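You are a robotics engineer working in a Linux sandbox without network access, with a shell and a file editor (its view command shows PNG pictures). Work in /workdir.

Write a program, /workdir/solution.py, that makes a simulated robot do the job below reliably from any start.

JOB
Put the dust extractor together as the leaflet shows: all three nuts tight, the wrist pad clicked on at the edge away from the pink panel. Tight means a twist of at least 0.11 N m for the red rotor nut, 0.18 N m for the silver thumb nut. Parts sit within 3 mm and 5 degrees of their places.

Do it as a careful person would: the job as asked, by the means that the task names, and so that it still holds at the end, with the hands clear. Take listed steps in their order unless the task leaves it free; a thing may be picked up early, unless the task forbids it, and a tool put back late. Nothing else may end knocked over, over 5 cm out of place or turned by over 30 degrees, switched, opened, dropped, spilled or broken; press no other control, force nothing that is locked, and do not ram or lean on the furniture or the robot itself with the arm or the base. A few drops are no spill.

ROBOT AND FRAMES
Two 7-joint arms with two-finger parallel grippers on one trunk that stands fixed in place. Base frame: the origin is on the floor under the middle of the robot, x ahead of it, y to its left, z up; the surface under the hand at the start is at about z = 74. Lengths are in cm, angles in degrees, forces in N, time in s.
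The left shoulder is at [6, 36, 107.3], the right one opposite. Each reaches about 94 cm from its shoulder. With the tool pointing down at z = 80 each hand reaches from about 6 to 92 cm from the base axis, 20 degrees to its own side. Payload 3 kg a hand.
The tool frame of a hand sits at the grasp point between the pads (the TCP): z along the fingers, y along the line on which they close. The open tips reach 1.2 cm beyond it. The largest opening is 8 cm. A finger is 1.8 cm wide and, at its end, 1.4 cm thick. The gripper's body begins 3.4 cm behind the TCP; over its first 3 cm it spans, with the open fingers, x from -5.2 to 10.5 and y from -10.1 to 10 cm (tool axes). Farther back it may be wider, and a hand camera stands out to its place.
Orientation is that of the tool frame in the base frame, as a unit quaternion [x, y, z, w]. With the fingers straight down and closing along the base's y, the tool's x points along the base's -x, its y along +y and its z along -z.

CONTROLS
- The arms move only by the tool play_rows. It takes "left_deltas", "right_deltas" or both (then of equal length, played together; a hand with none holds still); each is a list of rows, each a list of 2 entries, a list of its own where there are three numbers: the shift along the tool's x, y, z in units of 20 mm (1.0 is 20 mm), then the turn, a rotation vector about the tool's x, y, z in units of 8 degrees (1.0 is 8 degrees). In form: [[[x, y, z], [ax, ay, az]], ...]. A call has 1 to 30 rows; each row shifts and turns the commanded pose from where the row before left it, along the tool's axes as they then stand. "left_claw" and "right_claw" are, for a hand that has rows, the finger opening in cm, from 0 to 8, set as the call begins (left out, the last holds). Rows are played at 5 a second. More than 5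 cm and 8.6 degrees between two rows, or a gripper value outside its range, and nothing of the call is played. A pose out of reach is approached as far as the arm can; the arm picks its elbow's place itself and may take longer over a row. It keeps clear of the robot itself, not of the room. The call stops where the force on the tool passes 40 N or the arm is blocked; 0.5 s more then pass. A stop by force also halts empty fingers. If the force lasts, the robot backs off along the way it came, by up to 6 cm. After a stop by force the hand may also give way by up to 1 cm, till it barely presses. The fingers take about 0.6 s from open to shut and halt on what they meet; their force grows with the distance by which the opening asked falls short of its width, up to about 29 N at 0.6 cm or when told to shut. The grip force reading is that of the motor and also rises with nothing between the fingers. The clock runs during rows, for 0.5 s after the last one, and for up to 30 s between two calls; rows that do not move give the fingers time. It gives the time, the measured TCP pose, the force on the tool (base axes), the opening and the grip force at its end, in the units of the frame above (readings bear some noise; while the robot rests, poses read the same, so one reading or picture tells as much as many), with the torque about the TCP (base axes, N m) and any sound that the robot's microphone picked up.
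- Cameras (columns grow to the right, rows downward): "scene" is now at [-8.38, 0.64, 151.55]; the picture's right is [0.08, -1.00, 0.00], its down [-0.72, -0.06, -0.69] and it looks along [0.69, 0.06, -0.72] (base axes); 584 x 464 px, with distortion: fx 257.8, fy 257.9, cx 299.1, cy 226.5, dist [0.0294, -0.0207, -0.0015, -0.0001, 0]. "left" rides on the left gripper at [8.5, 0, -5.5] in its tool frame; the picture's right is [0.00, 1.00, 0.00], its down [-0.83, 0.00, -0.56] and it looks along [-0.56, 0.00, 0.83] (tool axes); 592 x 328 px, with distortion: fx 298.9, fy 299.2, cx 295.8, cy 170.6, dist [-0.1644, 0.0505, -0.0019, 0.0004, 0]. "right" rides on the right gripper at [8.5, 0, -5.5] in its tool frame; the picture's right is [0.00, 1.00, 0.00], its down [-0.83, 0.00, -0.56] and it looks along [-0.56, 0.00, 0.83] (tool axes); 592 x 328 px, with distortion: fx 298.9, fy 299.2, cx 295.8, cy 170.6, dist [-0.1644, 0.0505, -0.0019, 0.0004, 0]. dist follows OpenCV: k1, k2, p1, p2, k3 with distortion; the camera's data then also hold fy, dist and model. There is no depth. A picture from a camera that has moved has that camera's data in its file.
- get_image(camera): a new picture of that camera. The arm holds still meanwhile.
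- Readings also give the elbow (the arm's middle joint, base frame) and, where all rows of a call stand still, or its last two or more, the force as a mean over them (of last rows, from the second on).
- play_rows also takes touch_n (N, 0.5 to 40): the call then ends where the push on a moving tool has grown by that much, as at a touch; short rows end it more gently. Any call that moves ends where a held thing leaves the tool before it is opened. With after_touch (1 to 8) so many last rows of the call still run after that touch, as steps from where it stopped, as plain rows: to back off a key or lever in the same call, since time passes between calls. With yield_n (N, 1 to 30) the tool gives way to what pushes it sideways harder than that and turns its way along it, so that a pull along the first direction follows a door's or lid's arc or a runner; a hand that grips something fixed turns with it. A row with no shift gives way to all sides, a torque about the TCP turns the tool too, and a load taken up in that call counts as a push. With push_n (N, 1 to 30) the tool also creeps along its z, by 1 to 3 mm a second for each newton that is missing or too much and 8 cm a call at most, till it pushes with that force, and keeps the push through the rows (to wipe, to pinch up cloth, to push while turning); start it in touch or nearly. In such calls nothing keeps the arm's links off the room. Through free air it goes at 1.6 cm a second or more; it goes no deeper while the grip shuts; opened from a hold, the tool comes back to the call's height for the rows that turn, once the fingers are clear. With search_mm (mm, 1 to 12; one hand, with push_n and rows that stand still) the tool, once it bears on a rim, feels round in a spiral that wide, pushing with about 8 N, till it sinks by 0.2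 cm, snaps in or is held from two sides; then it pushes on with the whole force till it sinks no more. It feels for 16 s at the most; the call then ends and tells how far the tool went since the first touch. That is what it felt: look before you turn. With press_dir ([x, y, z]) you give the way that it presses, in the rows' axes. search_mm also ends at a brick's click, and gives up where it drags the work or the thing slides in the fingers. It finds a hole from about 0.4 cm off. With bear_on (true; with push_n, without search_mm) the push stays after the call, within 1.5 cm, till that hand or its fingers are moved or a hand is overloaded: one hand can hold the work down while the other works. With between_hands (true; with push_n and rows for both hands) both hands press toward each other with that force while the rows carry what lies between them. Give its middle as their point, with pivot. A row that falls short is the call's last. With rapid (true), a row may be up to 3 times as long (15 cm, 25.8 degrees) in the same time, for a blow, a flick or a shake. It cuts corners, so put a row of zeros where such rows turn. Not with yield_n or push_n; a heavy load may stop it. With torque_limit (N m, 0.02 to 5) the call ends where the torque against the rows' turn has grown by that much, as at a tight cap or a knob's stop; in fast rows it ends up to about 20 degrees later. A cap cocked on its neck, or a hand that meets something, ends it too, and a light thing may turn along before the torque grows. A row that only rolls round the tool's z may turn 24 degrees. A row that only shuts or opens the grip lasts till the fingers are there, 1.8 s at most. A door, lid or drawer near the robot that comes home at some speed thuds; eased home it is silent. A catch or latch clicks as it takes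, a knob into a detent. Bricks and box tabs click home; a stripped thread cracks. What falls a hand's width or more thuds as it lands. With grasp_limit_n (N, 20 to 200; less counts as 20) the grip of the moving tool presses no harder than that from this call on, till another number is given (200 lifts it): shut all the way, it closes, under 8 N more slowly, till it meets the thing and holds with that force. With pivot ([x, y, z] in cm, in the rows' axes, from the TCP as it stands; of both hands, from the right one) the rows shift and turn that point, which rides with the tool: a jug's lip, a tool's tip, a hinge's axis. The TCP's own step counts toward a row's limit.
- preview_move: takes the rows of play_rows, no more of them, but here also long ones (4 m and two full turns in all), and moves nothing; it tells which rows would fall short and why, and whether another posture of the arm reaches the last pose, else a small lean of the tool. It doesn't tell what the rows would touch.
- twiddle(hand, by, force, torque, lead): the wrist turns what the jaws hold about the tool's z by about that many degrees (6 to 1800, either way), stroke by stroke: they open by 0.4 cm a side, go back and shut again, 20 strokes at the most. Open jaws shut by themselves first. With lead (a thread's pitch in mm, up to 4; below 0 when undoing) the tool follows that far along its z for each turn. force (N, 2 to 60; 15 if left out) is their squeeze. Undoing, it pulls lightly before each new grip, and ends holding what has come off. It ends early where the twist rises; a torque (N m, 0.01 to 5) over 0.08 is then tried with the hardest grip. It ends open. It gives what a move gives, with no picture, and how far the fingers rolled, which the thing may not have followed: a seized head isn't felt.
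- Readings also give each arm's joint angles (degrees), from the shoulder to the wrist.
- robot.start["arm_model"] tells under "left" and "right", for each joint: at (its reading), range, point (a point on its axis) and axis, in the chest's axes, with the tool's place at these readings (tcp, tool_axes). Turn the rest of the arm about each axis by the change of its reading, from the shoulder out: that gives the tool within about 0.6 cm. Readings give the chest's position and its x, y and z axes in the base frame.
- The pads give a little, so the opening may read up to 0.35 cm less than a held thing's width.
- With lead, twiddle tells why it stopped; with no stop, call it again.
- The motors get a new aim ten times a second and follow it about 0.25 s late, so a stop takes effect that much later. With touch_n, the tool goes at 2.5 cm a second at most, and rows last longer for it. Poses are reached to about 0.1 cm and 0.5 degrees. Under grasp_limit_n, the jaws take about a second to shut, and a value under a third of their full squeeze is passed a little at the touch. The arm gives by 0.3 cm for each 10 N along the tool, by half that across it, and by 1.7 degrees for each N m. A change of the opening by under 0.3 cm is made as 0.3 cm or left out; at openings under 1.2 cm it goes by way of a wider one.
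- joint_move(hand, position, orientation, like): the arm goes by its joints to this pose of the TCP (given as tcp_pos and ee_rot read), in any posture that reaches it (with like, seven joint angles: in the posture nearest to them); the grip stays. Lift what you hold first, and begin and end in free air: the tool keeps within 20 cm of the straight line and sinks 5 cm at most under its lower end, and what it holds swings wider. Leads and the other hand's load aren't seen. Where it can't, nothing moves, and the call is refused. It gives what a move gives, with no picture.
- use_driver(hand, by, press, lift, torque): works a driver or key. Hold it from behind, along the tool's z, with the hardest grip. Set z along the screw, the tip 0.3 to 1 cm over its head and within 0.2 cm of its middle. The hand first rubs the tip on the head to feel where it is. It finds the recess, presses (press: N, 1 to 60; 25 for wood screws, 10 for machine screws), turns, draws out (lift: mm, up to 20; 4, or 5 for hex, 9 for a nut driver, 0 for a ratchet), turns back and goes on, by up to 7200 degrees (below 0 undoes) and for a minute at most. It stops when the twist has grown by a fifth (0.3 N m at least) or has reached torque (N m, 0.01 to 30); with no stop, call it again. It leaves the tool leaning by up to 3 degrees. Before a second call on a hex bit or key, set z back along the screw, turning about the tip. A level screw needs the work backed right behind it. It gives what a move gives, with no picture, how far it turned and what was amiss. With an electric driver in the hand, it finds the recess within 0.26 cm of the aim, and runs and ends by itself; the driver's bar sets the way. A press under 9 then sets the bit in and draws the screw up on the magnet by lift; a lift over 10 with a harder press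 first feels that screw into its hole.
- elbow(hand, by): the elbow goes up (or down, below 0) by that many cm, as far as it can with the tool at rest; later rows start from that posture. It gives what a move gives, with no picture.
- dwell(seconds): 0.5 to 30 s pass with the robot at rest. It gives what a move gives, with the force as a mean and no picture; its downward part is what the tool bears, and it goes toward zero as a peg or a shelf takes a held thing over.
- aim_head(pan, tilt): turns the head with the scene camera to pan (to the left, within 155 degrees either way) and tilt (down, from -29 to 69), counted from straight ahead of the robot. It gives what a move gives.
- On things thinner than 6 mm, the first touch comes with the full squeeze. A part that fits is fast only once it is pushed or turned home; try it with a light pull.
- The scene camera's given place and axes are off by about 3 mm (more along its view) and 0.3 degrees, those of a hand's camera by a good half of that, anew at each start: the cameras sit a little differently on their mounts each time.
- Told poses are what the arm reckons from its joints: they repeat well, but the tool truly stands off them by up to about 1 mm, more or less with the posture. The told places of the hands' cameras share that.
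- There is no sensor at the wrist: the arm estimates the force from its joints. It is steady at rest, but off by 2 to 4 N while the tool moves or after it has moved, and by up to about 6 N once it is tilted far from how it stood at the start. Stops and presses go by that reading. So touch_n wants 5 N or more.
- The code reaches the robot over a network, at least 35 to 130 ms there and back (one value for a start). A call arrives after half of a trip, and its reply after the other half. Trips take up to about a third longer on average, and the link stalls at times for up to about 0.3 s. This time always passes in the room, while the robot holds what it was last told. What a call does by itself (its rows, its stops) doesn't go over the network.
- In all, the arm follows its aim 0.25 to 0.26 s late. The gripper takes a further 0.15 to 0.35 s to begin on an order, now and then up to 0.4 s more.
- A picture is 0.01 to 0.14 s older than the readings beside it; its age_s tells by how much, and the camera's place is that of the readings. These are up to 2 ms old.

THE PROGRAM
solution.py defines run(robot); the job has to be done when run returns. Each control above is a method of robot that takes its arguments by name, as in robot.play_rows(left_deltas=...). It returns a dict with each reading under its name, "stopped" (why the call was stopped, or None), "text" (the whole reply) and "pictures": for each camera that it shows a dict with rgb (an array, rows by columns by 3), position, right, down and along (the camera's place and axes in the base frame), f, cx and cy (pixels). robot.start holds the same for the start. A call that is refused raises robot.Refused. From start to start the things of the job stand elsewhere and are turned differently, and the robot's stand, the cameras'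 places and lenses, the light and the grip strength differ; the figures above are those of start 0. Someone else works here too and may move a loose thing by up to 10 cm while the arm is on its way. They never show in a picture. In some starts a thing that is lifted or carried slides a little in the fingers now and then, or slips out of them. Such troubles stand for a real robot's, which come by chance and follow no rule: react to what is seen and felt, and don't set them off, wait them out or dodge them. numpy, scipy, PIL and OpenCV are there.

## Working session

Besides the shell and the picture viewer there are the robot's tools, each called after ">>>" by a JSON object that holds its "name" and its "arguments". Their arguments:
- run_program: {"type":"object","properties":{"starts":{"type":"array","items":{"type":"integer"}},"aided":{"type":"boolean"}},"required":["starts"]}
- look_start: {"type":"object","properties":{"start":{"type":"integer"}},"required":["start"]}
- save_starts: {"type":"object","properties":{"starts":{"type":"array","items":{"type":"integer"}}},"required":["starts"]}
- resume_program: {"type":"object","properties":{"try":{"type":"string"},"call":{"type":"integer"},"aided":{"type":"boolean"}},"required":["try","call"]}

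Start 0 reads:
clock: 0.0
left_tcp_pos: [57.52, 37.13, 99.51]
left_ee_rot: [0.0, 1.0, 0.0, 0.0]
left_wrist_force: [0.0, 0.0, 0.0]
left_moment: [0.0, 0.0, 0.0]
left_gripper_width: 8.01
left_grip_force: 0.0
left_joint angles: [-1.2, -0.1, -0.1, 130.7, 0.0, 49.4, -1.3]
left_elbow: [14.2, 36.2, 138.9]
right_tcp_pos: [59.73, -2.21, 105.85]
right_ee_rot: [0.0, 1.0, 0.0, 0.0]
right_wrist_force: [0.0, 0.0, 0.0]
right_moment: [0.0, 0.0, 0.0]
right_gripper_width: 8.01
right_grip_force: 0.1
right_joint angles: [27.8, 15.6, 4.8, 99.8, -1.4, 64.7, 33.1]
right_elbow: [20.2, -27.7, 135.5]
chest position: [-0.01, -0.01, 107.3]
chest axes: [[1.0, 0.0, 0.0], [0.0, 1.0, 0.0], [0.0, 0.0, 1.0]]
head pan, tilt: [4.6, 46.0]
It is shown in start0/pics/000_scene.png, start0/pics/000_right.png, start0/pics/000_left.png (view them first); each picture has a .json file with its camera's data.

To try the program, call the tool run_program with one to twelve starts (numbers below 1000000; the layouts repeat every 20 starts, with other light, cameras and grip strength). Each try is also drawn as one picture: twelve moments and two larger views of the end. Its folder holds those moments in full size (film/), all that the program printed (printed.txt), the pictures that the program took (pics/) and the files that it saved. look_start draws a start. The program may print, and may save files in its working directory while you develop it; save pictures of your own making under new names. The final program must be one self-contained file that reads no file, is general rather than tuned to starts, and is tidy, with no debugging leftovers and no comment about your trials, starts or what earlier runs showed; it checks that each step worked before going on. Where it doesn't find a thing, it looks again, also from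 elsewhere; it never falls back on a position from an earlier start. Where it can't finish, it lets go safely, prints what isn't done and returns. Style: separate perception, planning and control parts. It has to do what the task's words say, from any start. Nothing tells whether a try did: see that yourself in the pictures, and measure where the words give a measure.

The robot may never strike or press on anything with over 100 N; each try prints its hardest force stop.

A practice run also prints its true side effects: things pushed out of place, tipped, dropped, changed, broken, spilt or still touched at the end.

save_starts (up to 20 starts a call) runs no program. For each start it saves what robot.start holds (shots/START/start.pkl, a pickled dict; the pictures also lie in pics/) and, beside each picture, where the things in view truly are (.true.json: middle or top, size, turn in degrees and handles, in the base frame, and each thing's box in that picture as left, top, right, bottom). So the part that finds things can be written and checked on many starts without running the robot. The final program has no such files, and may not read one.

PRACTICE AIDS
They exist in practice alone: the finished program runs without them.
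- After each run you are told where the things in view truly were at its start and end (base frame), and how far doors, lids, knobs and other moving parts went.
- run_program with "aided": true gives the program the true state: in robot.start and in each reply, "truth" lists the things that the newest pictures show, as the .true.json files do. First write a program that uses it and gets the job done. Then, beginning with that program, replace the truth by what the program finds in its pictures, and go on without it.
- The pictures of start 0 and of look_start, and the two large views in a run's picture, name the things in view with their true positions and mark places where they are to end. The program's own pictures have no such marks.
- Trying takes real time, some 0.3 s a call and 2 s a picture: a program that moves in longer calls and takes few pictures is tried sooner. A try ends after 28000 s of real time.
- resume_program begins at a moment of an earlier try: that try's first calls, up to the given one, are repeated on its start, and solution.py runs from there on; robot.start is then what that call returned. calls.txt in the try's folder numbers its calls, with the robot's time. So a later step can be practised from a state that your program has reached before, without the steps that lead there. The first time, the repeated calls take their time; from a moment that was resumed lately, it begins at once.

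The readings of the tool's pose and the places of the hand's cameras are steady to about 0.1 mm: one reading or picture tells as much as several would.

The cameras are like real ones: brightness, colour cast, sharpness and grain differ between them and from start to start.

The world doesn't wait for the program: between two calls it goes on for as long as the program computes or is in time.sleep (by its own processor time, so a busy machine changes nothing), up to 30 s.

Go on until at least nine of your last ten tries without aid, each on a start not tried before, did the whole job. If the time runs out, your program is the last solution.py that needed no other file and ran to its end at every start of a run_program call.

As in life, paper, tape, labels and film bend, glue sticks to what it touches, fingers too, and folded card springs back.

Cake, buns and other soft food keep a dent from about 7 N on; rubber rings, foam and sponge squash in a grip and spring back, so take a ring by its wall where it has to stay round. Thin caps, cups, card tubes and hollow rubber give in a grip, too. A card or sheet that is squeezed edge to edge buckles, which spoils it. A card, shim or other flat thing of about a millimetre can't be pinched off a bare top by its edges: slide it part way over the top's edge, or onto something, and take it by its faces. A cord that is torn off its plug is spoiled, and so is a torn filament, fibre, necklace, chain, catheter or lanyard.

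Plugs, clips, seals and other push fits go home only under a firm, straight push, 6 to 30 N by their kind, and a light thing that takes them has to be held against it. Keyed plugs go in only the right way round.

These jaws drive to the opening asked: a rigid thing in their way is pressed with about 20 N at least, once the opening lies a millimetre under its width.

```bash
cd /workdir; ls -laR . | head -50; cat start0/pics/*.json; nproc; free -g; python3 -c "import cv2,scipy,numpy,sys;print(cv2.__version__,scipy.__version__,numpy.__version__,sys.version)"
```

```text
.:
total 16
drwxr-xr-x  4 agent agent 4096 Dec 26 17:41 .
drwxr-xr-x 22 root  root  4096 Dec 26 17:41 ..
drwxr-xr-x  2 agent agent 4096 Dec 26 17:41 pics
drwxr-xr-x  3 agent agent 4096 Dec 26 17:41 start0

./pics:
total 8
drwxr-xr-x 2 agent agent 4096 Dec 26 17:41 .
drwxr-xr-x 4 agent agent 4096 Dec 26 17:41 ..

./start0:
total 12
drwxr-xr-x 3 agent agent 4096 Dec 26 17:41 .
drwxr-xr-x 4 agent agent 4096 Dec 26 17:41 ..
drwxr-xr-x 2 agent agent 4096 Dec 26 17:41 pics

./start0/pics:
total 956
drwxr-xr-x 2 agent agent   4096 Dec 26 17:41 .
drwxr-xr-x 3 agent agent   4096 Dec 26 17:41 ..
-rw-r--r-- 1 agent agent    271 Jan  1  1970 000_left.json
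-rw-r--r-- 1 agent agent 286690 Jan  1  1970 000_left.png
-rw-r--r-- 1 agent agent    273 Jan  1  1970 000_right.json
-rw-r--r-- 1 agent agent 301773 Jan  1  1970 000_right.png
-rw-r--r-- 1 agent agent    275 Jan  1  1970 000_scene.json
-rw-r--r-- 1 agent agent 367971 Jan  1  1970 000_scene.png
{"position": [49.0, 37.08, 104.96], "right": [0.0006, 1.0, -0.0003], "down": [0.827, -0.0003, 0.5622], "along": [0.5622, -0.0005, -0.827], "f": 298.9, "cx": 295.8, "cy": 170.6, "fy": 299.2, "dist": [-0.1644, 0.0505, -0.0019, 0.0004, 0], "model": "radial", "age_s": 0.031}{"position": [51.26, -2.29, 111.3], "right": [0.0011, 1.0, -0.0002], "down": [0.8271, -0.0009, 0.5621], "along": [0.5621, -0.0008, -0.8271], "f": 298.9, "cx": 295.8, "cy": 170.6, "fy": 299.2, "dist": [-0.1644, 0.0505, -0.0019, 0.0004, 0], "model": "radial", "age_s": 0.042}{"position": [-8.38, 0.64, 151.55], "right": [0.0801, -0.9968, 0.0], "down": [-0.7176, -0.0577, -0.6941], "along": [0.6919, 0.0556, -0.7199], "f": 257.8, "cx": 299.1, "cy": 226.5, "fy": 257.9, "dist": [0.0294, -0.0207, -0.0015, -0.0001, 0], "model": "radial", "age_s": 0.023}2
               total        used        free      shared  buff/cache   available
Mem:               3           0           3           0           0           3
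Swap:              0           0           0
4.12.0 1.16.1 2.3.5 3.13.15 (main, Aug  5 2026, 12:25:43) [GCC 15.3.0]
```

View /workdir/start0/pics/000_scene.png

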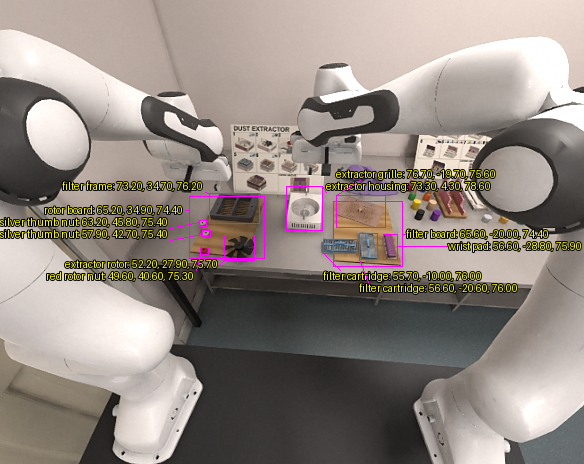

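View /workdir/start0/pics/000_right.png

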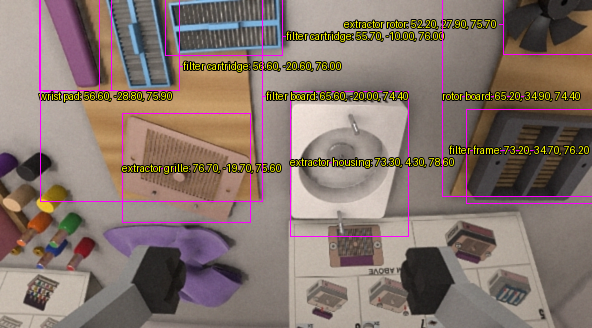

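View /workdir/start0/pics/000_left.png

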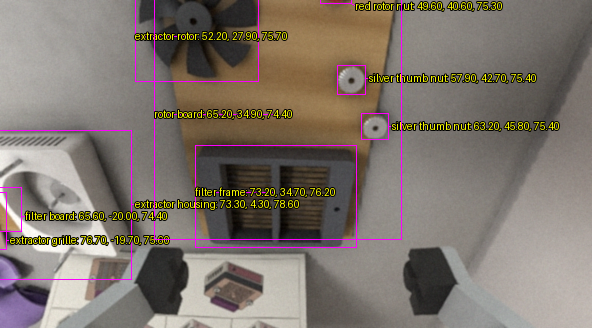

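>>> {"name": "save_starts", "arguments": {"starts": [0,1,2,3,4,5,6,7,8,9,10,11,12,13,14,15,16,17,18,19]}}

```text
shots/0: start.pkl, pics/000_scene.true.json, pics/000_right.true.json, pics/000_left.true.json
shots/1: start.pkl, pics/000_scene.true.json, pics/000_right.true.json, pics/000_left.true.json
shots/2: start.pkl, pics/000_scene.true.json, pics/000_right.true.json, pics/000_left.true.json
shots/3: start.pkl, pics/000_scene.true.json, pics/000_right.true.json, pics/000_left.true.json
shots/4: start.pkl, pics/000_scene.true.json, pics/000_right.true.json, pics/000_left.true.json
shots/5: start.pkl, pics/000_scene.true.json, pics/000_right.true.json, pics/000_left.true.json
shots/6: start.pkl, pics/000_scene.true.json, pics/000_right.true.json, pics/000_left.true.json
shots/7: start.pkl, pics/000_scene.true.json, pics/000_right.true.json, pics/000_left.true.json
shots/8: start.pkl, pics/000_scene.true.json, pics/000_right.true.json, pics/000_left.true.json
shots/9: start.pkl, pics/000_scene.true.json, pics/000_right.true.json, pics/000_left.true.json
shots/10: start.pkl, pics/000_scene.true.json, pics/000_right.true.json, pics/000_left.true.json
shots/11: start.pkl, pics/000_scene.true.json, pics/000_right.true.json, pics/000_left.true.json
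shots/12: start.pkl, pics/000_scene.true.json, pics/000_right.true.json, pics/000_left.true.json
shots/13: start.pkl, pics/000_scene.true.json, pics/000_right.true.json, pics/000_left.true.json
shots/14: start.pkl, pics/000_scene.true.json, pics/000_right.true.json, pics/000_left.true.json
shots/15: start.pkl, pics/000_scene.true.json, pics/000_right.true.json, pics/000_left.true.json
shots/16: start.pkl, pics/000_scene.true.json, pics/000_right.true.json, pics/000_left.true.json
shots/17: start.pkl, pics/000_scene.true.json, pics/000_right.true.json, pics/000_left.true.json
shots/18: start.pkl, pics/000_scene.true.json, pics/000_right.true.json, pics/000_left.true.json
shots/19: start.pkl, pics/000_scene.true.json, pics/000_right.true.json, pics/000_left.true.json
```

```bash
cd /workdir; ls -R shots/0; cat shots/0/pics/000_scene.true.json; echo; python3 -c "
import pickle
s=pickle.load(open('shots/0/start.pkl','rb'))
for k,v in s.items():
    if k=='pictures':
        for c,p in v.items(): print(c,{a:(b if a!='rgb' else b.shape) for a,b in p.items()})
    else: print(repr(k),repr(v))
"
```

```text
shots/0:
pics
start.pkl

shots/0/pics:
000_left.json
000_left.png
000_left.true.json
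000_right.json
000_right.png
000_right.true.json
000_scene.json
000_scene.png
000_scene.true.json
{"time_s": 0.0, "things": [{"name": "extractor housing", "centre": [73.3, 4.3, 78.6], "size": [18.0, 14.0, 9.2], "yaw": -1.0, "tilt": 0, "foot_top_z": [74.0, 83.2], "box": [286, 186, 322, 230]}, {"name": "extractor rotor", "centre": [52.2, 27.9, 75.7], "size": [11.2, 11.2, 1.9], "yaw": 28.0, "tilt": 0, "foot_top_z": [74.8, 76.7], "box": [224, 235, 254, 260]}, {"name": "filter frame", "centre": [73.2, 34.7, 76.2], "size": [18.0, 14.0, 2.8], "yaw": -92.0, "tilt": 0, "foot_top_z": [74.8, 77.6], "box": [209, 193, 259, 223]}, {"name": "filter cartridge", "centre": [55.7, -10.0, 76.0], "size": [5.6, 12.2, 2.4], "yaw": -179.0, "tilt": 0, "foot_top_z": [74.8, 77.2], "box": [323, 239, 357, 253]}, {"name": "filter cartridge", "centre": [56.6, -20.6, 76.0], "size": [5.6, 12.2, 2.4], "yaw": -90.0, "tilt": 0, "foot_top_z": [74.8, 77.2], "box": [359, 233, 377, 259]}, {"name": "extractor grille", "centre": [76.7, -19.7, 75.6], "size": [18.0, 14.0, 1.6], "yaw": -113.0, "tilt": 0, "foot_top_z": [74.8, 76.4], "box": [336, 195, 385, 227]}, {"name": "red rotor nut", "centre": [49.6, 40.6, 75.3], "size": [2.5, 2.5, 1.1], "yaw": 105.0, "tilt": 0, "foot_top_z": [74.8, 75.9], "box": [200, 247, 208, 254]}, {"name": "silver thumb nut", "centre": [57.9, 42.7, 75.4], "size": [2.6, 2.6, 1.3], "yaw": -92.0, "tilt": 0, "foot_top_z": [74.8, 76.1], "box": [202, 230, 210, 236]}, {"name": "silver thumb nut", "centre": [63.2, 45.8, 75.4], "size": [2.6, 2.6, 1.3], "yaw": 10.0, "tilt": 0, "foot_top_z": [74.8, 76.1], "box": [199, 220, 206, 226]}, {"name": "wrist pad", "centre": [56.6, -28.8, 75.9], "size": [11.0, 3.2, 2.3], "yaw": 0.0, "tilt": 0, "foot_top_z": [74.8, 77.1], "box": [383, 234, 397, 259]}, {"name":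 "rotor board", "centre": [65.2, 34.9, 74.4], "size": [22.0, 33.0, 0.8], "yaw": -92.0, "tilt": 0, "foot_top_z": [74.0, 74.8], "box": [189, 196, 264, 258]}, {"name": "filter board", "centre": [65.6, -20.0, 74.4], "size": [24.0, 33.0, 0.8], "yaw": -90.0, "tilt": 0, "foot_top_z": [74.0, 74.8], "box": [333, 201, 402, 266]}]}
'stopped' None
'text' 'clock: 0.0\nleft_tcp_pos: [57.52, 37.13, 99.51]\nleft_ee_rot: [0.0, 1.0, 0.0, 0.0]\nleft_wrist_force: [0.0, 0.0, 0.0]\nleft_moment: [0.0, 0.0, 0.0]\nleft_gripper_width: 8.01\nleft_grip_force: 0.0\nleft_joint angles: [-1.2, -0.1, -0.1, 130.7, 0.0, 49.4, -1.3]\nleft_elbow: [14.2, 36.2, 138.9]\nright_tcp_pos: [59.73, -2.21, 105.85]\nright_ee_rot: [0.0, 1.0, 0.0, 0.0]\nright_wrist_force: [0.0, 0.0, 0.0]\nright_moment: [0.0, 0.0, 0.0]\nright_gripper_width: 8.01\nright_grip_force: 0.1\nright_joint angles: [27.8, 15.6, 4.8, 99.8, -1.4, 64.7, 33.1]\nright_elbow: [20.2, -27.7, 135.5]\nchest position: [-0.01, -0.01, 107.3]\nchest axes: [[1.0, 0.0, 0.0], [0.0, 1.0, 0.0], [0.0, 0.0, 1.0]]\nhead pan, tilt: [4.6, 46.0]'
'clock' 0.0
'left_tcp_pos' [57.52, 37.13, 99.51]
'left_ee_rot' [0.0, 1.0, 0.0, 0.0]
'left_wrist_force' [0.0, 0.0, 0.0]
'left_moment' [0.0, 0.0, 0.0]
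'left_gripper_width' 8.01
'left_grip_force' 0.0
'left_joint angles' [-1.2, -0.1, -0.1, 130.7, 0.0, 49.4, -1.3]
'left_elbow' [14.2, 36.2, 138.9]
'right_tcp_pos' [59.73, -2.21, 105.85]
'right_ee_rot' [0.0, 1.0, 0.0, 0.0]
'right_wrist_force' [0.0, 0.0, 0.0]
'right_moment' [0.0, 0.0, 0.0]
'right_gripper_width' 8.01
'right_grip_force' 0.1
'right_joint angles' [27.8, 15.6, 4.8, 99.8, -1.4, 64.7, 33.1]
'right_elbow' [20.2, -27.7, 135.5]
'chest position' [-0.01, -0.01, 107.3]
'chest axes' [[1.0, 0.0, 0.0], [0.0, 1.0, 0.0], [0.0, 0.0, 1.0]]
'head pan, tilt' [4.6, 46.0]
scene {'position': array([ -8.38,   0.64, 151.55]), 'right': array([ 0.0801, -0.9968,  0.    ]), 'down': array([-0.7176, -0.0577, -0.6941]), 'along': array([ 0.6919,  0.0556, -0.7199]), 'f': 257.8, 'cx': 299.1, 'cy': 226.5, 'fy': 257.9, 'dist': array([ 0.0294, -0.0207, -0.0015, -0.0001,  0.    ]), 'model': 'radial', 'age_s': 0.023, 'rgb': (464, 584, 3)}
right {'position': array([ 51.26,  -2.29, 111.3 ]), 'right': array([ 1.1e-03,  1.0e+00, -2.0e-04]), 'down': array([ 0.8271, -0.0009,  0.5621]), 'along': array([ 5.621e-01, -8.000e-04, -8.271e-01]), 'f': 298.9, 'cx': 295.8, 'cy': 170.6, 'fy': 299.2, 'dist': array([-0.1644,  0.0505, -0.0019,  0.0004,  0.    ]), 'model': 'radial', 'age_s': 0.042, 'rgb': (328, 592, 3)}
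left {'position': array([ 49.  ,  37.08, 104.96]), 'right': array([ 6.e-04,  1.e+00, -3.e-04]), 'down': array([ 8.270e-01, -3.000e-04,  5.622e-01]), 'along': array([ 5.622e-01, -5.000e-04, -8.270e-01]), 'f': 298.9, 'cx': 295.8, 'cy': 170.6, 'fy': 299.2, 'dist': array([-0.1644,  0.0505, -0.0019,  0.0004,  0.    ]), 'model': 'radial', 'age_s': 0.031, 'rgb': (328, 592, 3)}
'arm_model' {'left': {'at': [-1.16, -0.12, -0.1, 130.69, 0.0, 49.41, -1.26], 'range': [[-164.0, 164.0], [-99.0, 99.0], [-164.0, 164.0], [6.0, 174.0], [-164.0, 164.0], [-33.0, 179.0], [-209.0, 119.0]], 'point': [[6.0, 36.0, 0.0], [6.0, 36.0, 0.0], [5.94, 36.0, 31.6], [14.18, 36.18, 31.62], [48.71, 36.94, 12.9], [48.71, 36.94, 12.9], [57.51, 37.14, 2.2]], 'axis': [[0.0, 0.0, -1.0], [-0.0203, 0.9998, 0.0], [0.002, 0.0, -1.0], [-0.0221, 0.9998, 0.0], [-0.7593, -0.0168, 0.6505], [-0.0221, 0.9998, 0.0], [-0.0001, 0.0, 1.0]], 'slides': [False, False, False, False, False, False, False], 'tcp': [57.51, 37.14, -7.8], 'tool_axes': [[-1.0, -0.0001, -0.0001], [-0.0001, 1.0, 0.0], [0.0001, 0.0, -1.0]]}, 'right': {'at': [27.85, 15.63, 4.8, 99.77, -1.42, 64.65, 33.07], 'range': [[-164.0, 164.0], [-99.0, 99.0], [-164.0, 164.0], [6.0, 174.0], [-164.0, 164.0], [-33.0, 179.0], [-209.0, 119.0]], 'point': [[6.0, -36.0, 0.0], [6.0, -36.0, 0.0], [13.53, -32.02, 30.43], [20.21, -27.71, 28.22], [52.35, -7.02, 19.23], [52.35, -7.02, 19.23], [59.73, -2.21, 8.53]], 'axis': [[0.0, 0.0, 1.0], [-0.4671, 0.8842, 0.0], [0.2383, 0.1259, 0.963], [-0.5367, 0.8434, 0.0225], [0.7572, 0.4933, -0.4281], [-0.5458, 0.8379, 0.0002], [-0.0001, 0.0002, -1.0]], 'slides': [False, False, False, False, False, False, False], 'tcp': [59.73, -2.21, -1.47], 'tool_axes': [[-1.0, -0.0001, 0.0001], [-0.0001, 1.0, 0.0002], [-0.0001, 0.0002, -1.0]]}}
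```

```bash
cd /workdir; python3 -c "
import pickle,json
for i in range(20):
    s=pickle.load(open(f'shots/{i}/start.pkl','rb'))
    t=json.load(open(f'shots/{i}/pics/000_scene.true.json'))
    print(i,s['left_tcp_pos'],s['right_tcp_pos'],s['chest position'],s['head pan, tilt'],s['pictures']['scene']['position'], s['pictures']['left']['rgb'].shape, s['pictures']['left']['f'],s['pictures']['scene']['rgb'].shape)
    for th in t['things']: print('    ',th['name'],th['centre'],th['size'],th['yaw'],th['tilt'],{k:v for k,v in th.items() if k not in ('name','centre','size','yaw','tilt','foot_top_z','box')})
"
```

```text
0 [57.52, 37.13, 99.51] [59.73, -2.21, 105.85] [-0.01, -0.01, 107.3] [4.6, 46.0] [ -8.38   0.64 151.55] (328, 592, 3) 298.9 (464, 584, 3)
     extractor housing [73.3, 4.3, 78.6] [18.0, 14.0, 9.2] -1.0 0 {}
     extractor rotor [52.2, 27.9, 75.7] [11.2, 11.2, 1.9] 28.0 0 {}
     filter frame [73.2, 34.7, 76.2] [18.0, 14.0, 2.8] -92.0 0 {}
     filter cartridge [55.7, -10.0, 76.0] [5.6, 12.2, 2.4] -179.0 0 {}
     filter cartridge [56.6, -20.6, 76.0] [5.6, 12.2, 2.4] -90.0 0 {}
     extractor grille [76.7, -19.7, 75.6] [18.0, 14.0, 1.6] -113.0 0 {}
     red rotor nut [49.6, 40.6, 75.3] [2.5, 2.5, 1.1] 105.0 0 {}
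     silver thumb nut [57.9, 42.7, 75.4] [2.6, 2.6, 1.3] -92.0 0 {}
     silver thumb nut [63.2, 45.8, 75.4] [2.6, 2.6, 1.3] 10.0 0 {}
     wrist pad [56.6, -28.8, 75.9] [11.0, 3.2, 2.3] 0.0 0 {}
     rotor board [65.2, 34.9, 74.4] [22.0, 33.0, 0.8] -92.0 0 {}
     filter board [65.6, -20.0, 74.4] [24.0, 33.0, 0.8] -90.0 0 {}
1 [50.6, 32.1, 106.52] [61.34, -20.7, 105.39] [0.01, 0.0, 107.3] [-3.8, 47.2] [ -8.46  -0.53 151.4 ] (328, 592, 3) 298.9 (464, 584, 3)
     extractor housing [64.1, 0.0, 78.6] [18.0, 14.0, 9.2] -9.0 0 {}
     extractor rotor [56.1, 16.6, 75.7] [11.2, 11.2, 1.9] 91.0 0 {}
     filter frame [73.9, 24.1, 76.2] [18.0, 14.0, 2.8] -87.0 0 {}
     filter cartridge [55.7, -21.1, 76.0] [5.6, 12.2, 2.4] -87.0 0 {}
     filter cartridge [56.3, -29.9, 76.0] [5.6, 12.2, 2.4] -87.0 0 {}
     extractor grille [73.6, -23.6, 75.6] [18.0, 14.0, 1.6] -90.0 0 {}
     red rotor nut [50.1, 32.8, 75.3] [2.5, 2.5, 1.1] -54.0 0 {}
     silver thumb nut [58.1, 30.9, 75.4] [2.6, 2.6, 1.3] -87.0 0 {}
     silver thumb nut [63.6, 31.2, 75.4] [2.6, 2.6, 1.3] -87.0 0 {}
     wrist pad [60.6, -39.5, 75.9] [11.0, 3.2, 2.3] -105.0 0 {}
     filter board [65.2, -28.8, 74.4] [24.0, 33.0, 0.8] -87.0 0 {}
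     rotor board [65.9, 23.8, 74.4] [22.0, 33.0, 0.8] -87.0 0 {}Traceback (most recent call last):
  File "<string>", line 7, in <module>
    for th in t['things']: print('    ',th['name'],th['centre'],th['size'],th['yaw'],th['tilt'],{k:v for k,v in th.items() if k not in ('name','centre','size','yaw','tilt','foot_top_z','box')})
                                                                ~~^^^^^^^^
KeyError: 'size'
```

```bash
cd /workdir; mkdir -p v; python3 -c "
import pickle,numpy as np,cv2
ims=[]
for i in range(20):
    s=pickle.load(open(f'shots/{i}/start.pkl','rb'))
    im=s['pictures']['scene']['rgb'][90:300,140:460]
    im=cv2.resize(im,None,fx=1.5,fy=1.5,interpolation=cv2.INTER_CUBIC).copy()
    cv2.putText(im,str(i),(5,20),0,0.7,(255,255,0),2)
    ims.append(im)
m=np.vstack([np.hstack(ims[r*4:r*4+4]) for r in range(5)])
cv2.imwrite('v/m.png',m[...,::-1])
"
```

```text
(no output)
```

View /workdir/v/m.png

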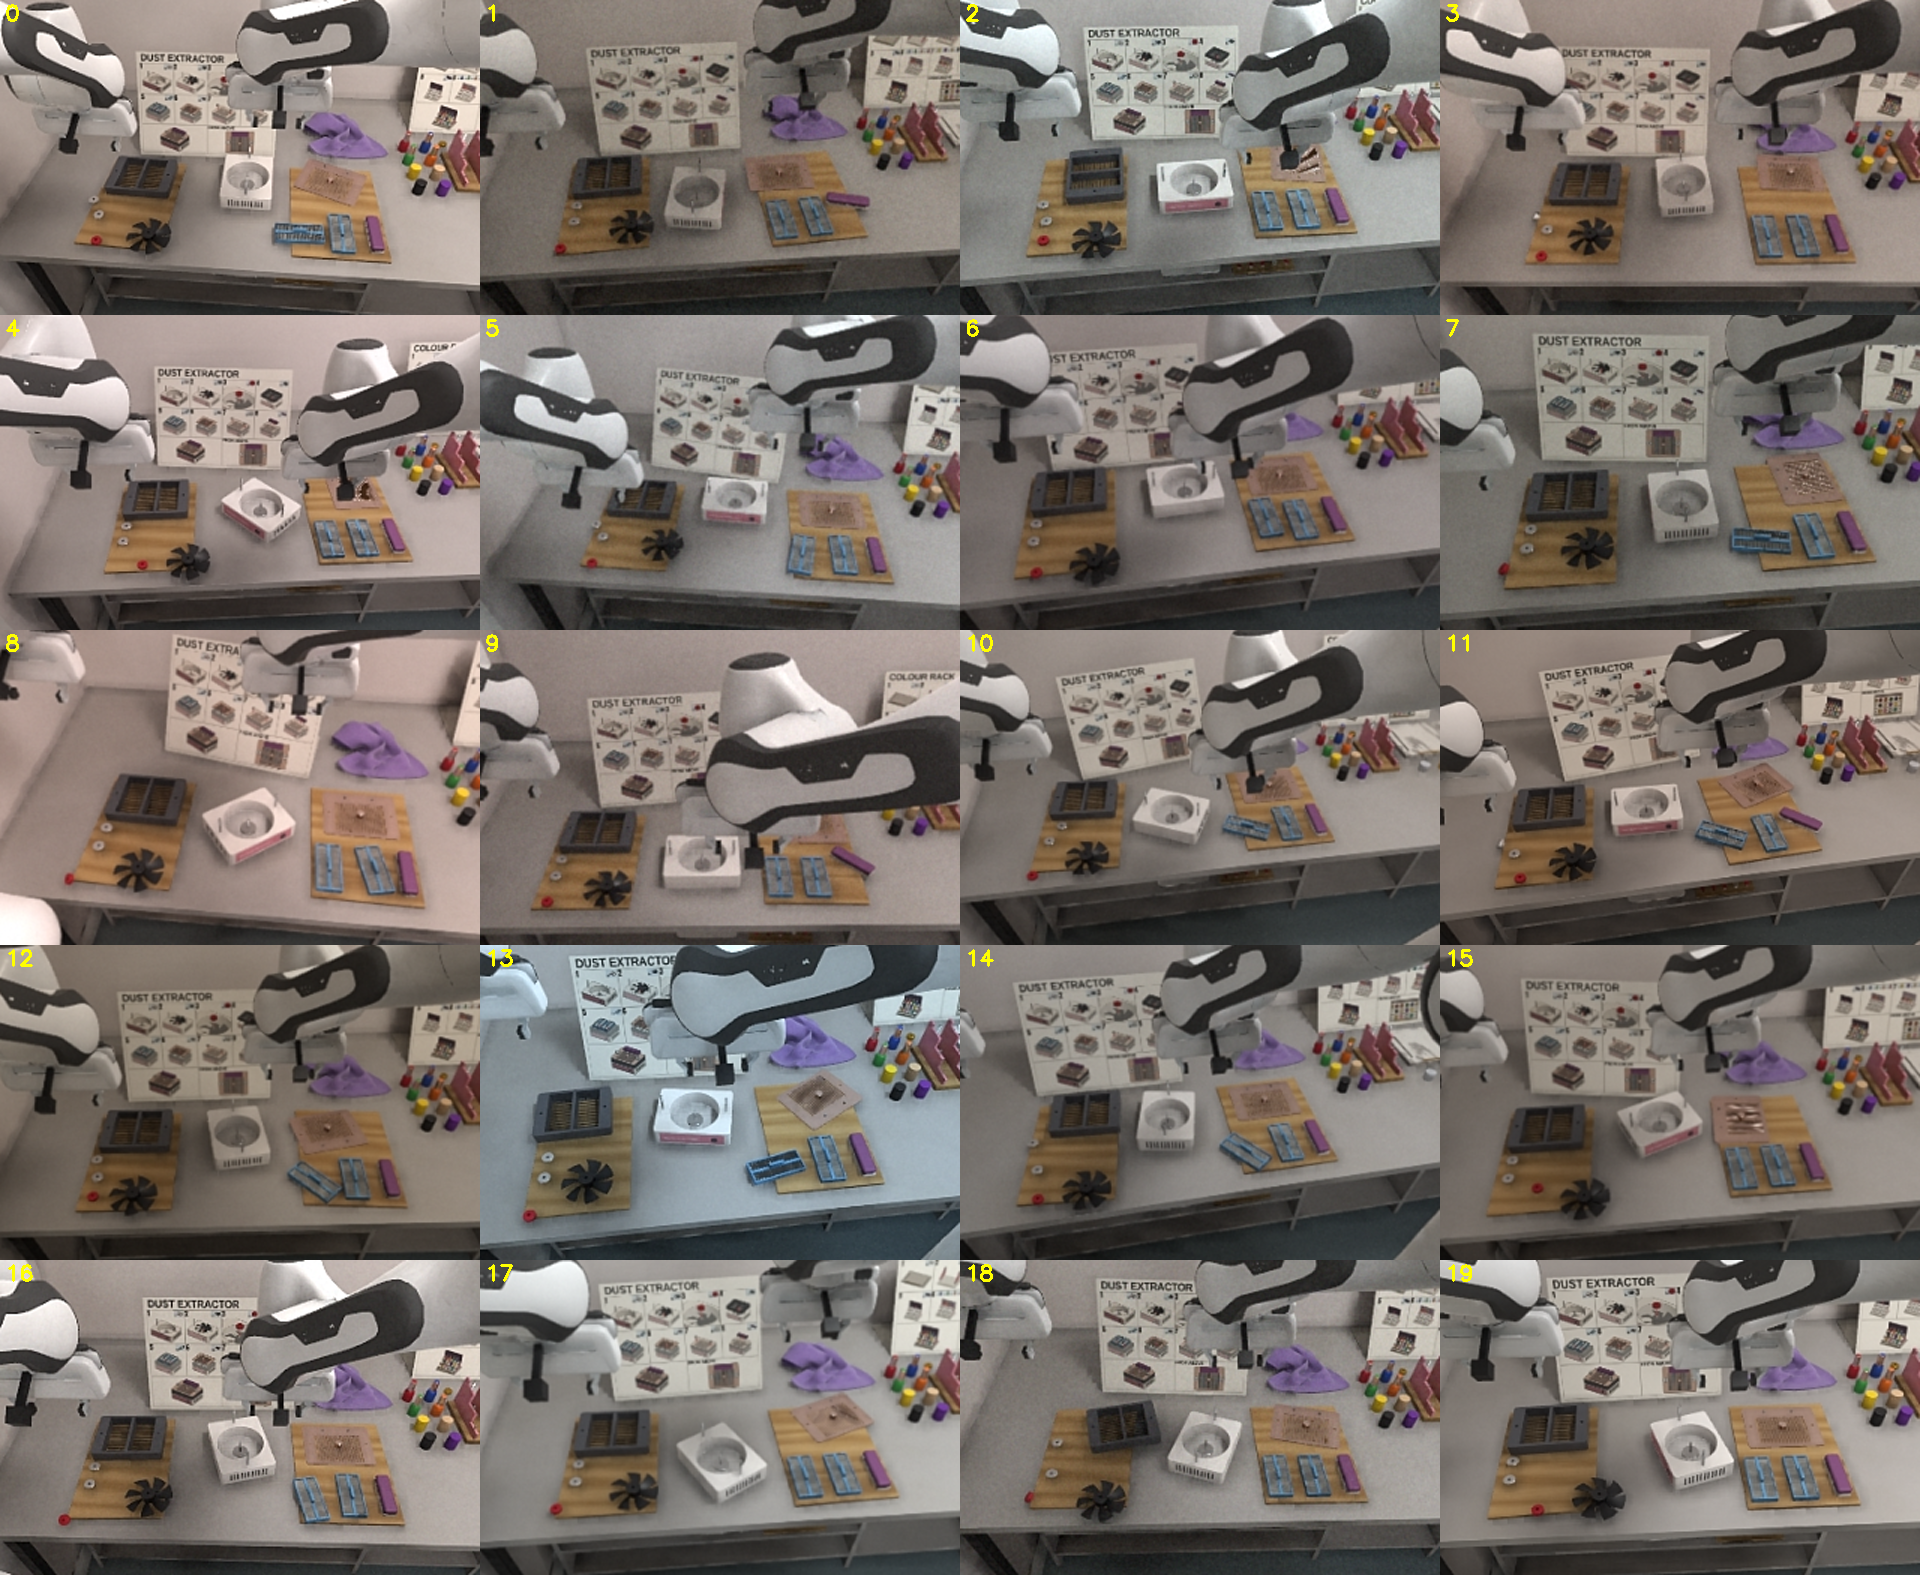

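```bash
cd /workdir; cat > tab.py <<'E'
import pickle,json
rows={}
for i in range(20):
    s=pickle.load(open(f'shots/{i}/start.pkl','rb'))
    t=json.load(open(f'shots/{i}/pics/000_scene.true.json'))
    print(i,s['left_tcp_pos'],s['right_tcp_pos'],s['chest position'],s['head pan, tilt'],s['pictures']['scene']['position'], s['pictures']['left']['rgb'].shape, s['pictures']['left']['f'],s['pictures']['scene']['rgb'].shape,s['pictures']['scene']['f'])
    for th in t['things']:
        if 'size' not in th: print('   ??',th); continue
        rows.setdefault(th['name'],[]).append((i,th['centre'],th['yaw'],th['tilt']))
for k,v in rows.items():
    print(k); print('; '.join(f"{i}:{c[0]},{c[1]},{c[2]}/{y:.0f}"+(f"/t{t}" if t else '') for i,c,y,t in v))
E
python3 tab.py
```

```text
0 [57.52, 37.13, 99.51] [59.73, -2.21, 105.85] [-0.01, -0.01, 107.3] [4.6, 46.0] [ -8.38   0.64 151.55] (328, 592, 3) 298.9 (464, 584, 3) 257.8
1 [50.6, 32.1, 106.52] [61.34, -20.7, 105.39] [0.01, 0.0, 107.3] [-3.8, 47.2] [ -8.46  -0.53 151.4 ] (328, 592, 3) 298.9 (464, 584, 3) 264.0
   ?? {'name': 'door lever', 'centre': [23.9, 62.2, 102.1], 'handles': [[20.8, 54.4, 102.2]], 'moves': 'turns', 'axis': [0.0, -1.0, 0.0], 'pivot': [27.8, 60.2, 102.0], 'now': -0.0, 'shut_open': [0.0, 40.0], 'box': [0, 266, 41, 317]}
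2 [60.46, 23.38, 103.37] [53.0, -21.08, 99.69] [0.01, 0.01, 107.29] [-5.9, 45.9] [ -8.39  -0.83 151.58] (328, 592, 3) 298.9 (464, 584, 3) 290.8
3 [52.0, 28.2, 101.62] [52.19, -17.22, 102.71] [0.01, 0.0, 107.31] [-0.2, 48.8] [-8.6000e+00 -2.0000e-02  1.5117e+02] (328, 592, 3) 298.9 (464, 584, 3) 252.0
4 [48.02, 22.58, 106.36] [49.34, -20.94, 100.41] [-0.02, -0.0, 107.31] [-2.7, 46.1] [ -8.37  -0.38 151.55] (328, 592, 3) 298.9 (464, 584, 3) 252.0
   ?? {'name': 'door lever', 'centre': [23.9, 57.2, 102.1], 'handles': [[20.8, 49.4, 102.2]], 'moves': 'turns', 'axis': [0.0, -1.0, 0.0], 'pivot': [27.8, 55.2, 102.0], 'now': -0.0, 'shut_open': [0.0, 40.0], 'box': [43, 265, 83, 320]}
5 [47.85, 30.27, 100.13] [57.53, -9.82, 107.55] [0.0, -0.01, 107.29] [4.2, 45.2] [ -8.3    0.6  151.68] (328, 592, 3) 298.9 (464, 584, 3) 255.6
   ?? {'name': 'door lever', 'centre': [23.8, 67.2, 102.1], 'handles': [[20.8, 59.4, 102.2]], 'moves': 'turns', 'axis': [0.0, -1.0, 0.0], 'pivot': [27.8, 65.2, 102.0], 'now': -0.0, 'shut_open': [0.0, 40.0], 'box': [42, 245, 78, 285]}
6 [51.68, 19.09, 106.64] [50.05, -15.04, 100.68] [0.01, -0.01, 107.3] [-8.1, 47.7] [ -8.57  -1.12 151.33] (328, 592, 3) 298.9 (464, 584, 3) 281.0
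7 [48.03, 28.88, 103.07] [57.48, -22.0, 104.06] [0.0, 0.01, 107.3] [-5.1, 46.4] [ -8.42  -0.71 151.5 ] (328, 592, 3) 298.9 (464, 584, 3) 314.9
   ?? {'name': 'door lever', 'centre': [23.8, 57.2, 102.1], 'handles': [[20.8, 49.4, 102.2]], 'moves': 'turns', 'axis': [0.0, -1.0, 0.0], 'pivot': [27.8, 55.2, 102.0], 'now': -0.0, 'shut_open': [0.0, 40.0], 'box': [-8, 283, 11, 318]}
8 [53.22, 43.54, 108.54] [56.73, -3.97, 106.51] [0.02, -0.0, 107.3] [5.2, 52.2] [ -8.94   0.67 150.72] (328, 592, 3) 298.9 (464, 584, 3) 266.3
9 [56.5, 36.95, 105.65] [40.64, -5.44, 106.39] [0.02, -0.01, 107.29] [-0.9, 42.0] [-8.0400e+00 -1.4000e-01  1.5214e+02] (328, 592, 3) 298.9 (464, 584, 3) 288.4
   ?? {'name': 'door lever', 'centre': [28.9, 67.2, 102.1], 'handles': [[25.8, 59.4, 102.2]], 'moves': 'turns', 'axis': [0.0, -1.0, 0.0], 'pivot': [32.8, 65.2, 102.0], 'now': -0.0, 'shut_open': [0.0, 40.0], 'box': [-13, 270, 24, 321]}
10 [61.39, 29.82, 100.82] [49.83, -17.75, 102.09] [-0.01, -0.01, 107.3] [-7.8, 47.7] [ -8.57  -1.07 151.33] (328, 592, 3) 298.9 (464, 584, 3) 252.4
   ?? {'name': 'door lever', 'centre': [28.9, 57.2, 102.1], 'handles': [[25.8, 49.4, 102.2]], 'moves': 'turns', 'axis': [0.0, -1.0, 0.0], 'pivot': [32.8, 55.2, 102.0], 'now': -0.0, 'shut_open': [0.0, 40.0], 'box': [26, 259, 61, 310]}
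11 [49.66, 26.91, 103.3] [54.73, -17.65, 104.86] [0.0, -0.0, 107.3] [-9.2, 46.3] [ -8.48  -1.29 151.52] (328, 592, 3) 298.9 (464, 584, 3) 276.2
   ?? {'name': 'door lever', 'centre': [28.8, 57.2, 102.1], 'handles': [[25.8, 49.4, 102.2]], 'moves': 'turns', 'axis': [0.0, -1.0, 0.0], 'pivot': [32.8, 55.2, 102.0], 'now': -0.0, 'shut_open': [0.0, 40.0], 'box': [-11, 274, 31, 334]}
12 [51.14, 30.03, 101.72] [60.14, -12.9, 100.7] [0.02, 0.0, 107.32] [-1.4, 47.4] [ -8.48  -0.19 151.36] (328, 592, 3) 298.9 (464, 584, 3) 264.8
13 [50.62, 30.62, 108.3] [40.68, -5.67, 106.37] [-0.0, 0.02, 107.31] [-6.1, 52.9] [ -9.02  -0.78 150.63] (328, 592, 3) 298.9 (464, 584, 3) 268.3
14 [59.0, 35.24, 104.66] [57.09, -15.11, 101.68] [0.0, -0.0, 107.33] [-10.3, 48.2] [ -8.66  -1.41 151.26] (328, 592, 3) 298.9 (464, 584, 3) 268.9
   ?? {'name': 'door lever', 'centre': [23.8, 57.2, 102.1], 'handles': [[20.8, 49.4, 102.2]], 'moves': 'turns', 'axis': [0.0, -1.0, 0.0], 'pivot': [27.8, 55.2, 102.0], 'now': -0.0, 'shut_open': [0.0, 40.0], 'box': [-17, 286, 21, 330]}
15 [58.39, 34.91, 101.11] [56.65, -12.11, 102.7] [-0.01, 0.01, 107.31] [-5.5, 48.0] [ -8.56  -0.76 151.28] (328, 592, 3) 298.9 (464, 584, 3) 272.8
16 [41.22, 32.35, 106.43] [48.16, -5.95, 100.84] [0.0, -0.02, 107.3] [1.3, 49.9] [ -8.69   0.17 151.02] (328, 592, 3) 298.9 (464, 584, 3) 258.6
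   ?? {'name': 'door lever', 'centre': [13.8, 67.2, 102.1], 'handles': [[10.8, 59.4, 102.2]], 'moves': 'turns', 'axis': [0.0, -1.0, 0.0], 'pivot': [17.8, 65.2, 102.0], 'now': -0.0, 'shut_open': [0.0, 40.0], 'box': [-9, 269, 25, 308]}
17 [48.37, 20.02, 109.5] [63.04, -23.33, 108.19] [-0.0, -0.01, 107.31] [-4.6, 47.5] [ -8.5   -0.63 151.35] (328, 592, 3) 298.9 (464, 584, 3) 286.9
18 [55.44, 33.23, 108.32] [57.51, -10.23, 104.6] [0.0, 0.02, 107.3] [-1.6, 49.7] [ -8.67  -0.22 151.05] (328, 592, 3) 298.9 (464, 584, 3) 268.5
19 [57.0, 25.0, 105.42] [56.14, -12.33, 102.91] [-0.01, 0.01, 107.29] [-2.9, 47.2] [ -8.46  -0.41 151.4 ] (328, 592, 3) 298.9 (464, 584, 3) 306.7
extractor housing
0:73.3,4.3,78.6/-1; 1:64.1,0.0,78.6/-9; 2:71.2,-8.0,78.6/-90; 3:62.9,-1.5,78.6/5; 4:68.0,-9.6,78.6/-136; 5:74.4,2.6,78.6/-93; 6:70.3,-9.0,78.6/92; 7:68.0,-7.9,78.6/-178; 8:52.2,3.9,78.6/-54; 9:67.2,2.6,78.6/90; 10:68.2,-4.3,78.6/65; 11:73.6,-5.8,78.6/-92; 12:65.6,-1.7,78.6/8; 13:56.9,-1.7,78.6/-100; 14:69.0,-7.0,78.6/169; 15:67.7,-3.4,78.6/-67; 16:60.5,1.0,78.6/15; 17:61.6,-6.2,78.6/30; 18:60.9,-4.8,78.6/160; 19:65.7,-7.0,78.6/-163
extractor rotor
0:52.2,27.9,75.7/28; 1:56.1,16.6,75.7/91; 2:56.9,15.7,75.7/-11; 3:46.6,21.5,75.7/-90; 4:51.1,10.1,75.7/177; 5:56.8,21.1,75.7/-150; 6:50.3,13.5,75.7/-136; 7:57.6,12.9,75.7/76; 8:37.7,27.3,75.7/128; 9:59.6,24.7,75.7/-2; 10:56.8,18.7,75.7/-13; 11:59.3,13.5,75.7/-139; 12:47.9,23.2,75.7/11; 13:41.6,23.2,75.7/176; 14:50.6,14.2,75.7/145; 15:46.2,14.7,75.7/-103; 16:45.3,22.6,75.7/-39; 17:54.8,14.1,75.7/139; 18:45.4,19.8,75.7/-129; 19:53.1,13.2,75.6/-65/t8
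filter frame
0:73.2,34.7,76.2/-92; 1:73.9,24.1,76.2/-87; 2:78.0,16.8,76.2/2; 3:63.6,25.0,76.2/-90; 4:73.6,20.0,76.2/-90; 5:73.4,29.6,76.2/-90; 6:73.6,20.0,76.2/-90; 7:73.3,17.7,76.2/-91; 8:58.3,30.2,76.2/-92; 9:78.6,30.0,76.2/-90; 10:78.3,20.3,76.2/-94; 11:78.7,19.3,76.2/-92; 12:68.6,25.0,76.2/-90; 13:61.3,27.7,76.2/92; 14:75.4,14.1,76.2/86; 15:68.6,25.0,76.2/-90; 16:64.0,30.5,76.2/-88; 17:73.6,20.0,76.2/-90; 18:68.8,16.8,76.2/102; 19:74.4,26.2,76.2/-87
filter cartridge
0:55.7,-10.0,76.0/-179; 0:56.6,-20.6,76.0/-90; 1:55.7,-21.1,76.0/-87; 1:56.3,-29.9,76.0/-87; 2:61.5,-24.7,76.0/-92; 2:61.2,-33.5,76.0/-92; 3:46.5,-22.0,76.0/-88; 3:46.7,-30.8,76.0/-88; 4:56.6,-26.8,76.0/-90; 4:56.6,-35.6,76.0/-90; 5:56.0,-15.4,76.0/-100; 5:56.6,-25.6,76.0/-90; 6:58.4,-27.4,76.0/-88; 6:56.6,-35.6,76.0/-90; 7:56.3,-24.0,76.0/170; 7:56.8,-35.4,76.0/-89; 8:42.2,-15.0,76.0/-91; 8:42.5,-25.1,76.0/-80; 9:62.7,-15.7,76.0/-91; 9:62.6,-24.5,76.0/-91; 10:61.4,-24.3,76.0/-27; 10:61.6,-35.6,76.0/-90; 11:62.0,-23.7,76.0/-31; 11:60.9,-35.7,76.0/-88; 12:50.8,-19.9,76.0/133; 12:51.5,-29.7,76.0/-93; 13:40.6,-18.7,76.0/12; 13:41.6,-30.6,76.0/-90; 14:55.3,-24.9,76.0/127; 14:56.6,-35.6,76.0/-90; 15:51.6,-21.8,76.0/-90; 15:51.6,-30.6,76.0/-90; 16:45.3,-16.1,76.0/101; 16:46.7,-25.8,76.0/-90; 17:55.8,-25.3,76.0/-88; 17:56.1,-34.1,76.0/-88; 18:51.6,-21.8,76.0/-90; 18:51.6,-30.6,76.0/-90; 19:56.6,-21.8,76.0/-90; 19:56.6,-30.6,76.0/-90
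extractor grille
0:76.7,-19.7,75.6/-113; 1:73.6,-23.6,75.6/-90; 2:80.3,-37.1,75.6/-11; 3:69.4,-32.2,75.6/-93; 4:77.0,-38.2,75.6/1; 5:73.6,-25.0,75.6/-90; 6:73.6,-35.0,75.6/-90; 7:76.2,-38.4,75.6/3; 8:59.0,-23.6,75.6/-91; 9:81.9,-26.7,75.6/88; 10:78.6,-35.0,75.6/-90; 11:80.7,-38.2,75.6/-70; 12:68.6,-26.4,75.6/102; 13:60.8,-34.2,75.6/121; 14:73.6,-35.0,75.6/-90; 15:68.9,-24.8,75.6/-5; 16:63.7,-25.2,75.6/-90; 17:76.7,-37.2,75.6/-69; 18:69.2,-32.3,75.6/-104; 19:73.6,-30.0,75.6/-90
red rotor nut
0:49.6,40.6,75.3/105; 1:50.1,32.8,75.3/-54; 2:57.6,27.5,75.3/-90; 3:40.5,32.2,75.3/123; 4:50.4,21.5,75.3/-112; 5:49.3,37.5,75.3/-143; 6:49.3,26.0,75.3/63; 7:53.5,29.6,75.0/10/t38; 8:34.1,42.1,75.1/144/t43; 9:55.5,37.5,75.3/135; 10:53.2,31.9,74.5/146; 11:55.9,25.3,75.3/17; 12:47.6,32.5,75.3/-90; 13:34.2,34.3,75.3/-134; 14:49.6,24.9,75.3/-165; 15:50.0,25.6,75.3/34; 16:38.4,40.7,75.0/66/t38; 17:50.9,30.7,75.3/8; 18:46.8,36.5,75.1/108/t45; 19:50.3,25.6,75.3/-116
silver thumb nut
0:57.9,42.7,75.4/-92; 0:63.2,45.8,75.4/10; 1:58.1,30.9,75.4/-87; 1:63.6,31.2,75.4/-87; 2:63.1,27.5,75.4/-90; 2:68.7,29.0,75.4/40; 3:48.1,32.5,75.4/-90; 3:52.8,36.6,75.1/-32/t51; 4:58.1,27.5,75.4/-90; 4:63.6,27.5,75.4/-90; 5:58.0,37.3,75.4/-90; 5:62.3,40.3,75.4/-126; 6:58.1,27.5,75.4/-90; 6:63.6,27.5,75.4/-90; 7:57.9,25.4,75.4/-91; 7:63.4,25.4,75.4/-91; 8:43.0,38.1,75.4/-92; 8:48.5,37.9,75.4/-92; 9:63.1,37.5,75.4/-90; 9:68.6,37.5,75.4/-90; 10:63.3,28.7,75.4/-94; 10:68.6,26.1,75.4/-138; 11:63.4,27.2,75.4/-92; 11:68.0,31.2,75.1/-121/t47; 12:53.1,32.5,75.4/-90; 12:58.7,33.8,75.4/-93; 13:43.1,32.5,75.4/-90; 13:48.6,32.5,75.4/-90; 14:58.0,25.6,75.4/-95; 14:67.1,27.4,75.4/143; 15:53.1,32.5,75.4/-90; 15:58.6,32.5,75.4/-90; 16:48.2,37.4,75.4/-88; 16:53.7,37.6,75.4/-88; 17:58.1,27.5,75.4/-90; 17:63.6,27.5,75.4/-90; 18:53.1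,32.5,75.4/-90; 18:63.3,33.1,75.4/-28; 19:58.5,32.9,75.4/-87; 19:64.0,33.1,75.4/-87
wrist pad
0:56.6,-28.8,75.9/0; 1:60.6,-39.5,75.9/-105; 2:60.9,-41.7,75.9/-2; 3:46.9,-39.0,75.9/2; 4:56.6,-43.8,75.9/0; 5:56.6,-33.8,75.9/0; 6:56.6,-43.8,75.9/0; 7:57.0,-43.6,75.9/1; 8:41.8,-32.0,75.9/-1; 9:67.3,-34.4,75.9/45; 10:61.6,-43.8,75.9/0; 11:63.6,-45.0,75.9/-134; 12:51.0,-37.9,75.9/-3; 13:41.6,-38.8,75.9/0; 14:56.6,-43.8,75.9/0; 15:51.6,-38.8,75.9/0; 16:46.7,-34.0,75.9/0; 17:56.4,-42.3,75.9/2; 18:51.6,-38.8,75.9/0; 19:56.6,-38.8,75.9/0
rotor board
0:65.2,34.9,74.4/-92; 1:65.9,23.8,74.4/-87; 2:70.6,20.0,74.4/-90; 3:55.6,25.0,74.4/-90; 4:65.6,20.0,74.4/-90; 5:65.4,29.7,74.4/-90; 6:65.6,20.0,74.4/-90; 7:65.3,17.8,74.4/-91; 8:50.3,30.4,74.4/-92; 9:70.6,30.0,74.4/-90; 10:70.3,20.8,74.4/-94; 11:70.7,19.5,74.4/-92; 12:60.6,25.0,74.4/-90; 13:50.6,25.0,74.4/-90; 14:64.8,17.4,74.4/-95; 15:60.6,25.0,74.4/-90; 16:56.0,30.2,74.4/-88; 17:65.6,20.0,74.4/-90; 18:60.6,25.0,74.4/-90; 19:66.4,25.8,74.4/-87
filter board
0:65.6,-20.0,74.4/-90; 1:65.2,-28.8,74.4/-87; 2:70.2,-33.2,74.4/-92; 3:55.7,-29.9,74.4/-88; 4:65.6,-35.0,74.4/-90; 5:65.6,-25.0,74.4/-90; 6:65.6,-35.0,74.4/-90; 7:65.8,-34.6,74.4/-89; 8:51.0,-23.4,74.4/-91; 10:70.6,-35.0,74.4/-90; 11:69.8,-34.8,74.4/-88; 12:60.5,-29.6,74.4/-93; 13:50.6,-30.0,74.4/-90; 14:65.6,-35.0,74.4/-90; 15:60.6,-30.0,74.4/-90; 16:55.7,-25.2,74.4/-90; 17:65.1,-33.2,74.4/-88; 18:60.6,-30.0,74.4/-90; 19:65.6,-30.0,74.4/-90
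dust extractor leaflet
3:86.4,12.2,87.3/-91; 8:84.8,7.6,87.3/-101; 12:92.8,9.2,87.3/-89; 16:87.3,6.8,87.3/-89; 18:93.3,3.0,87.3/-93
```

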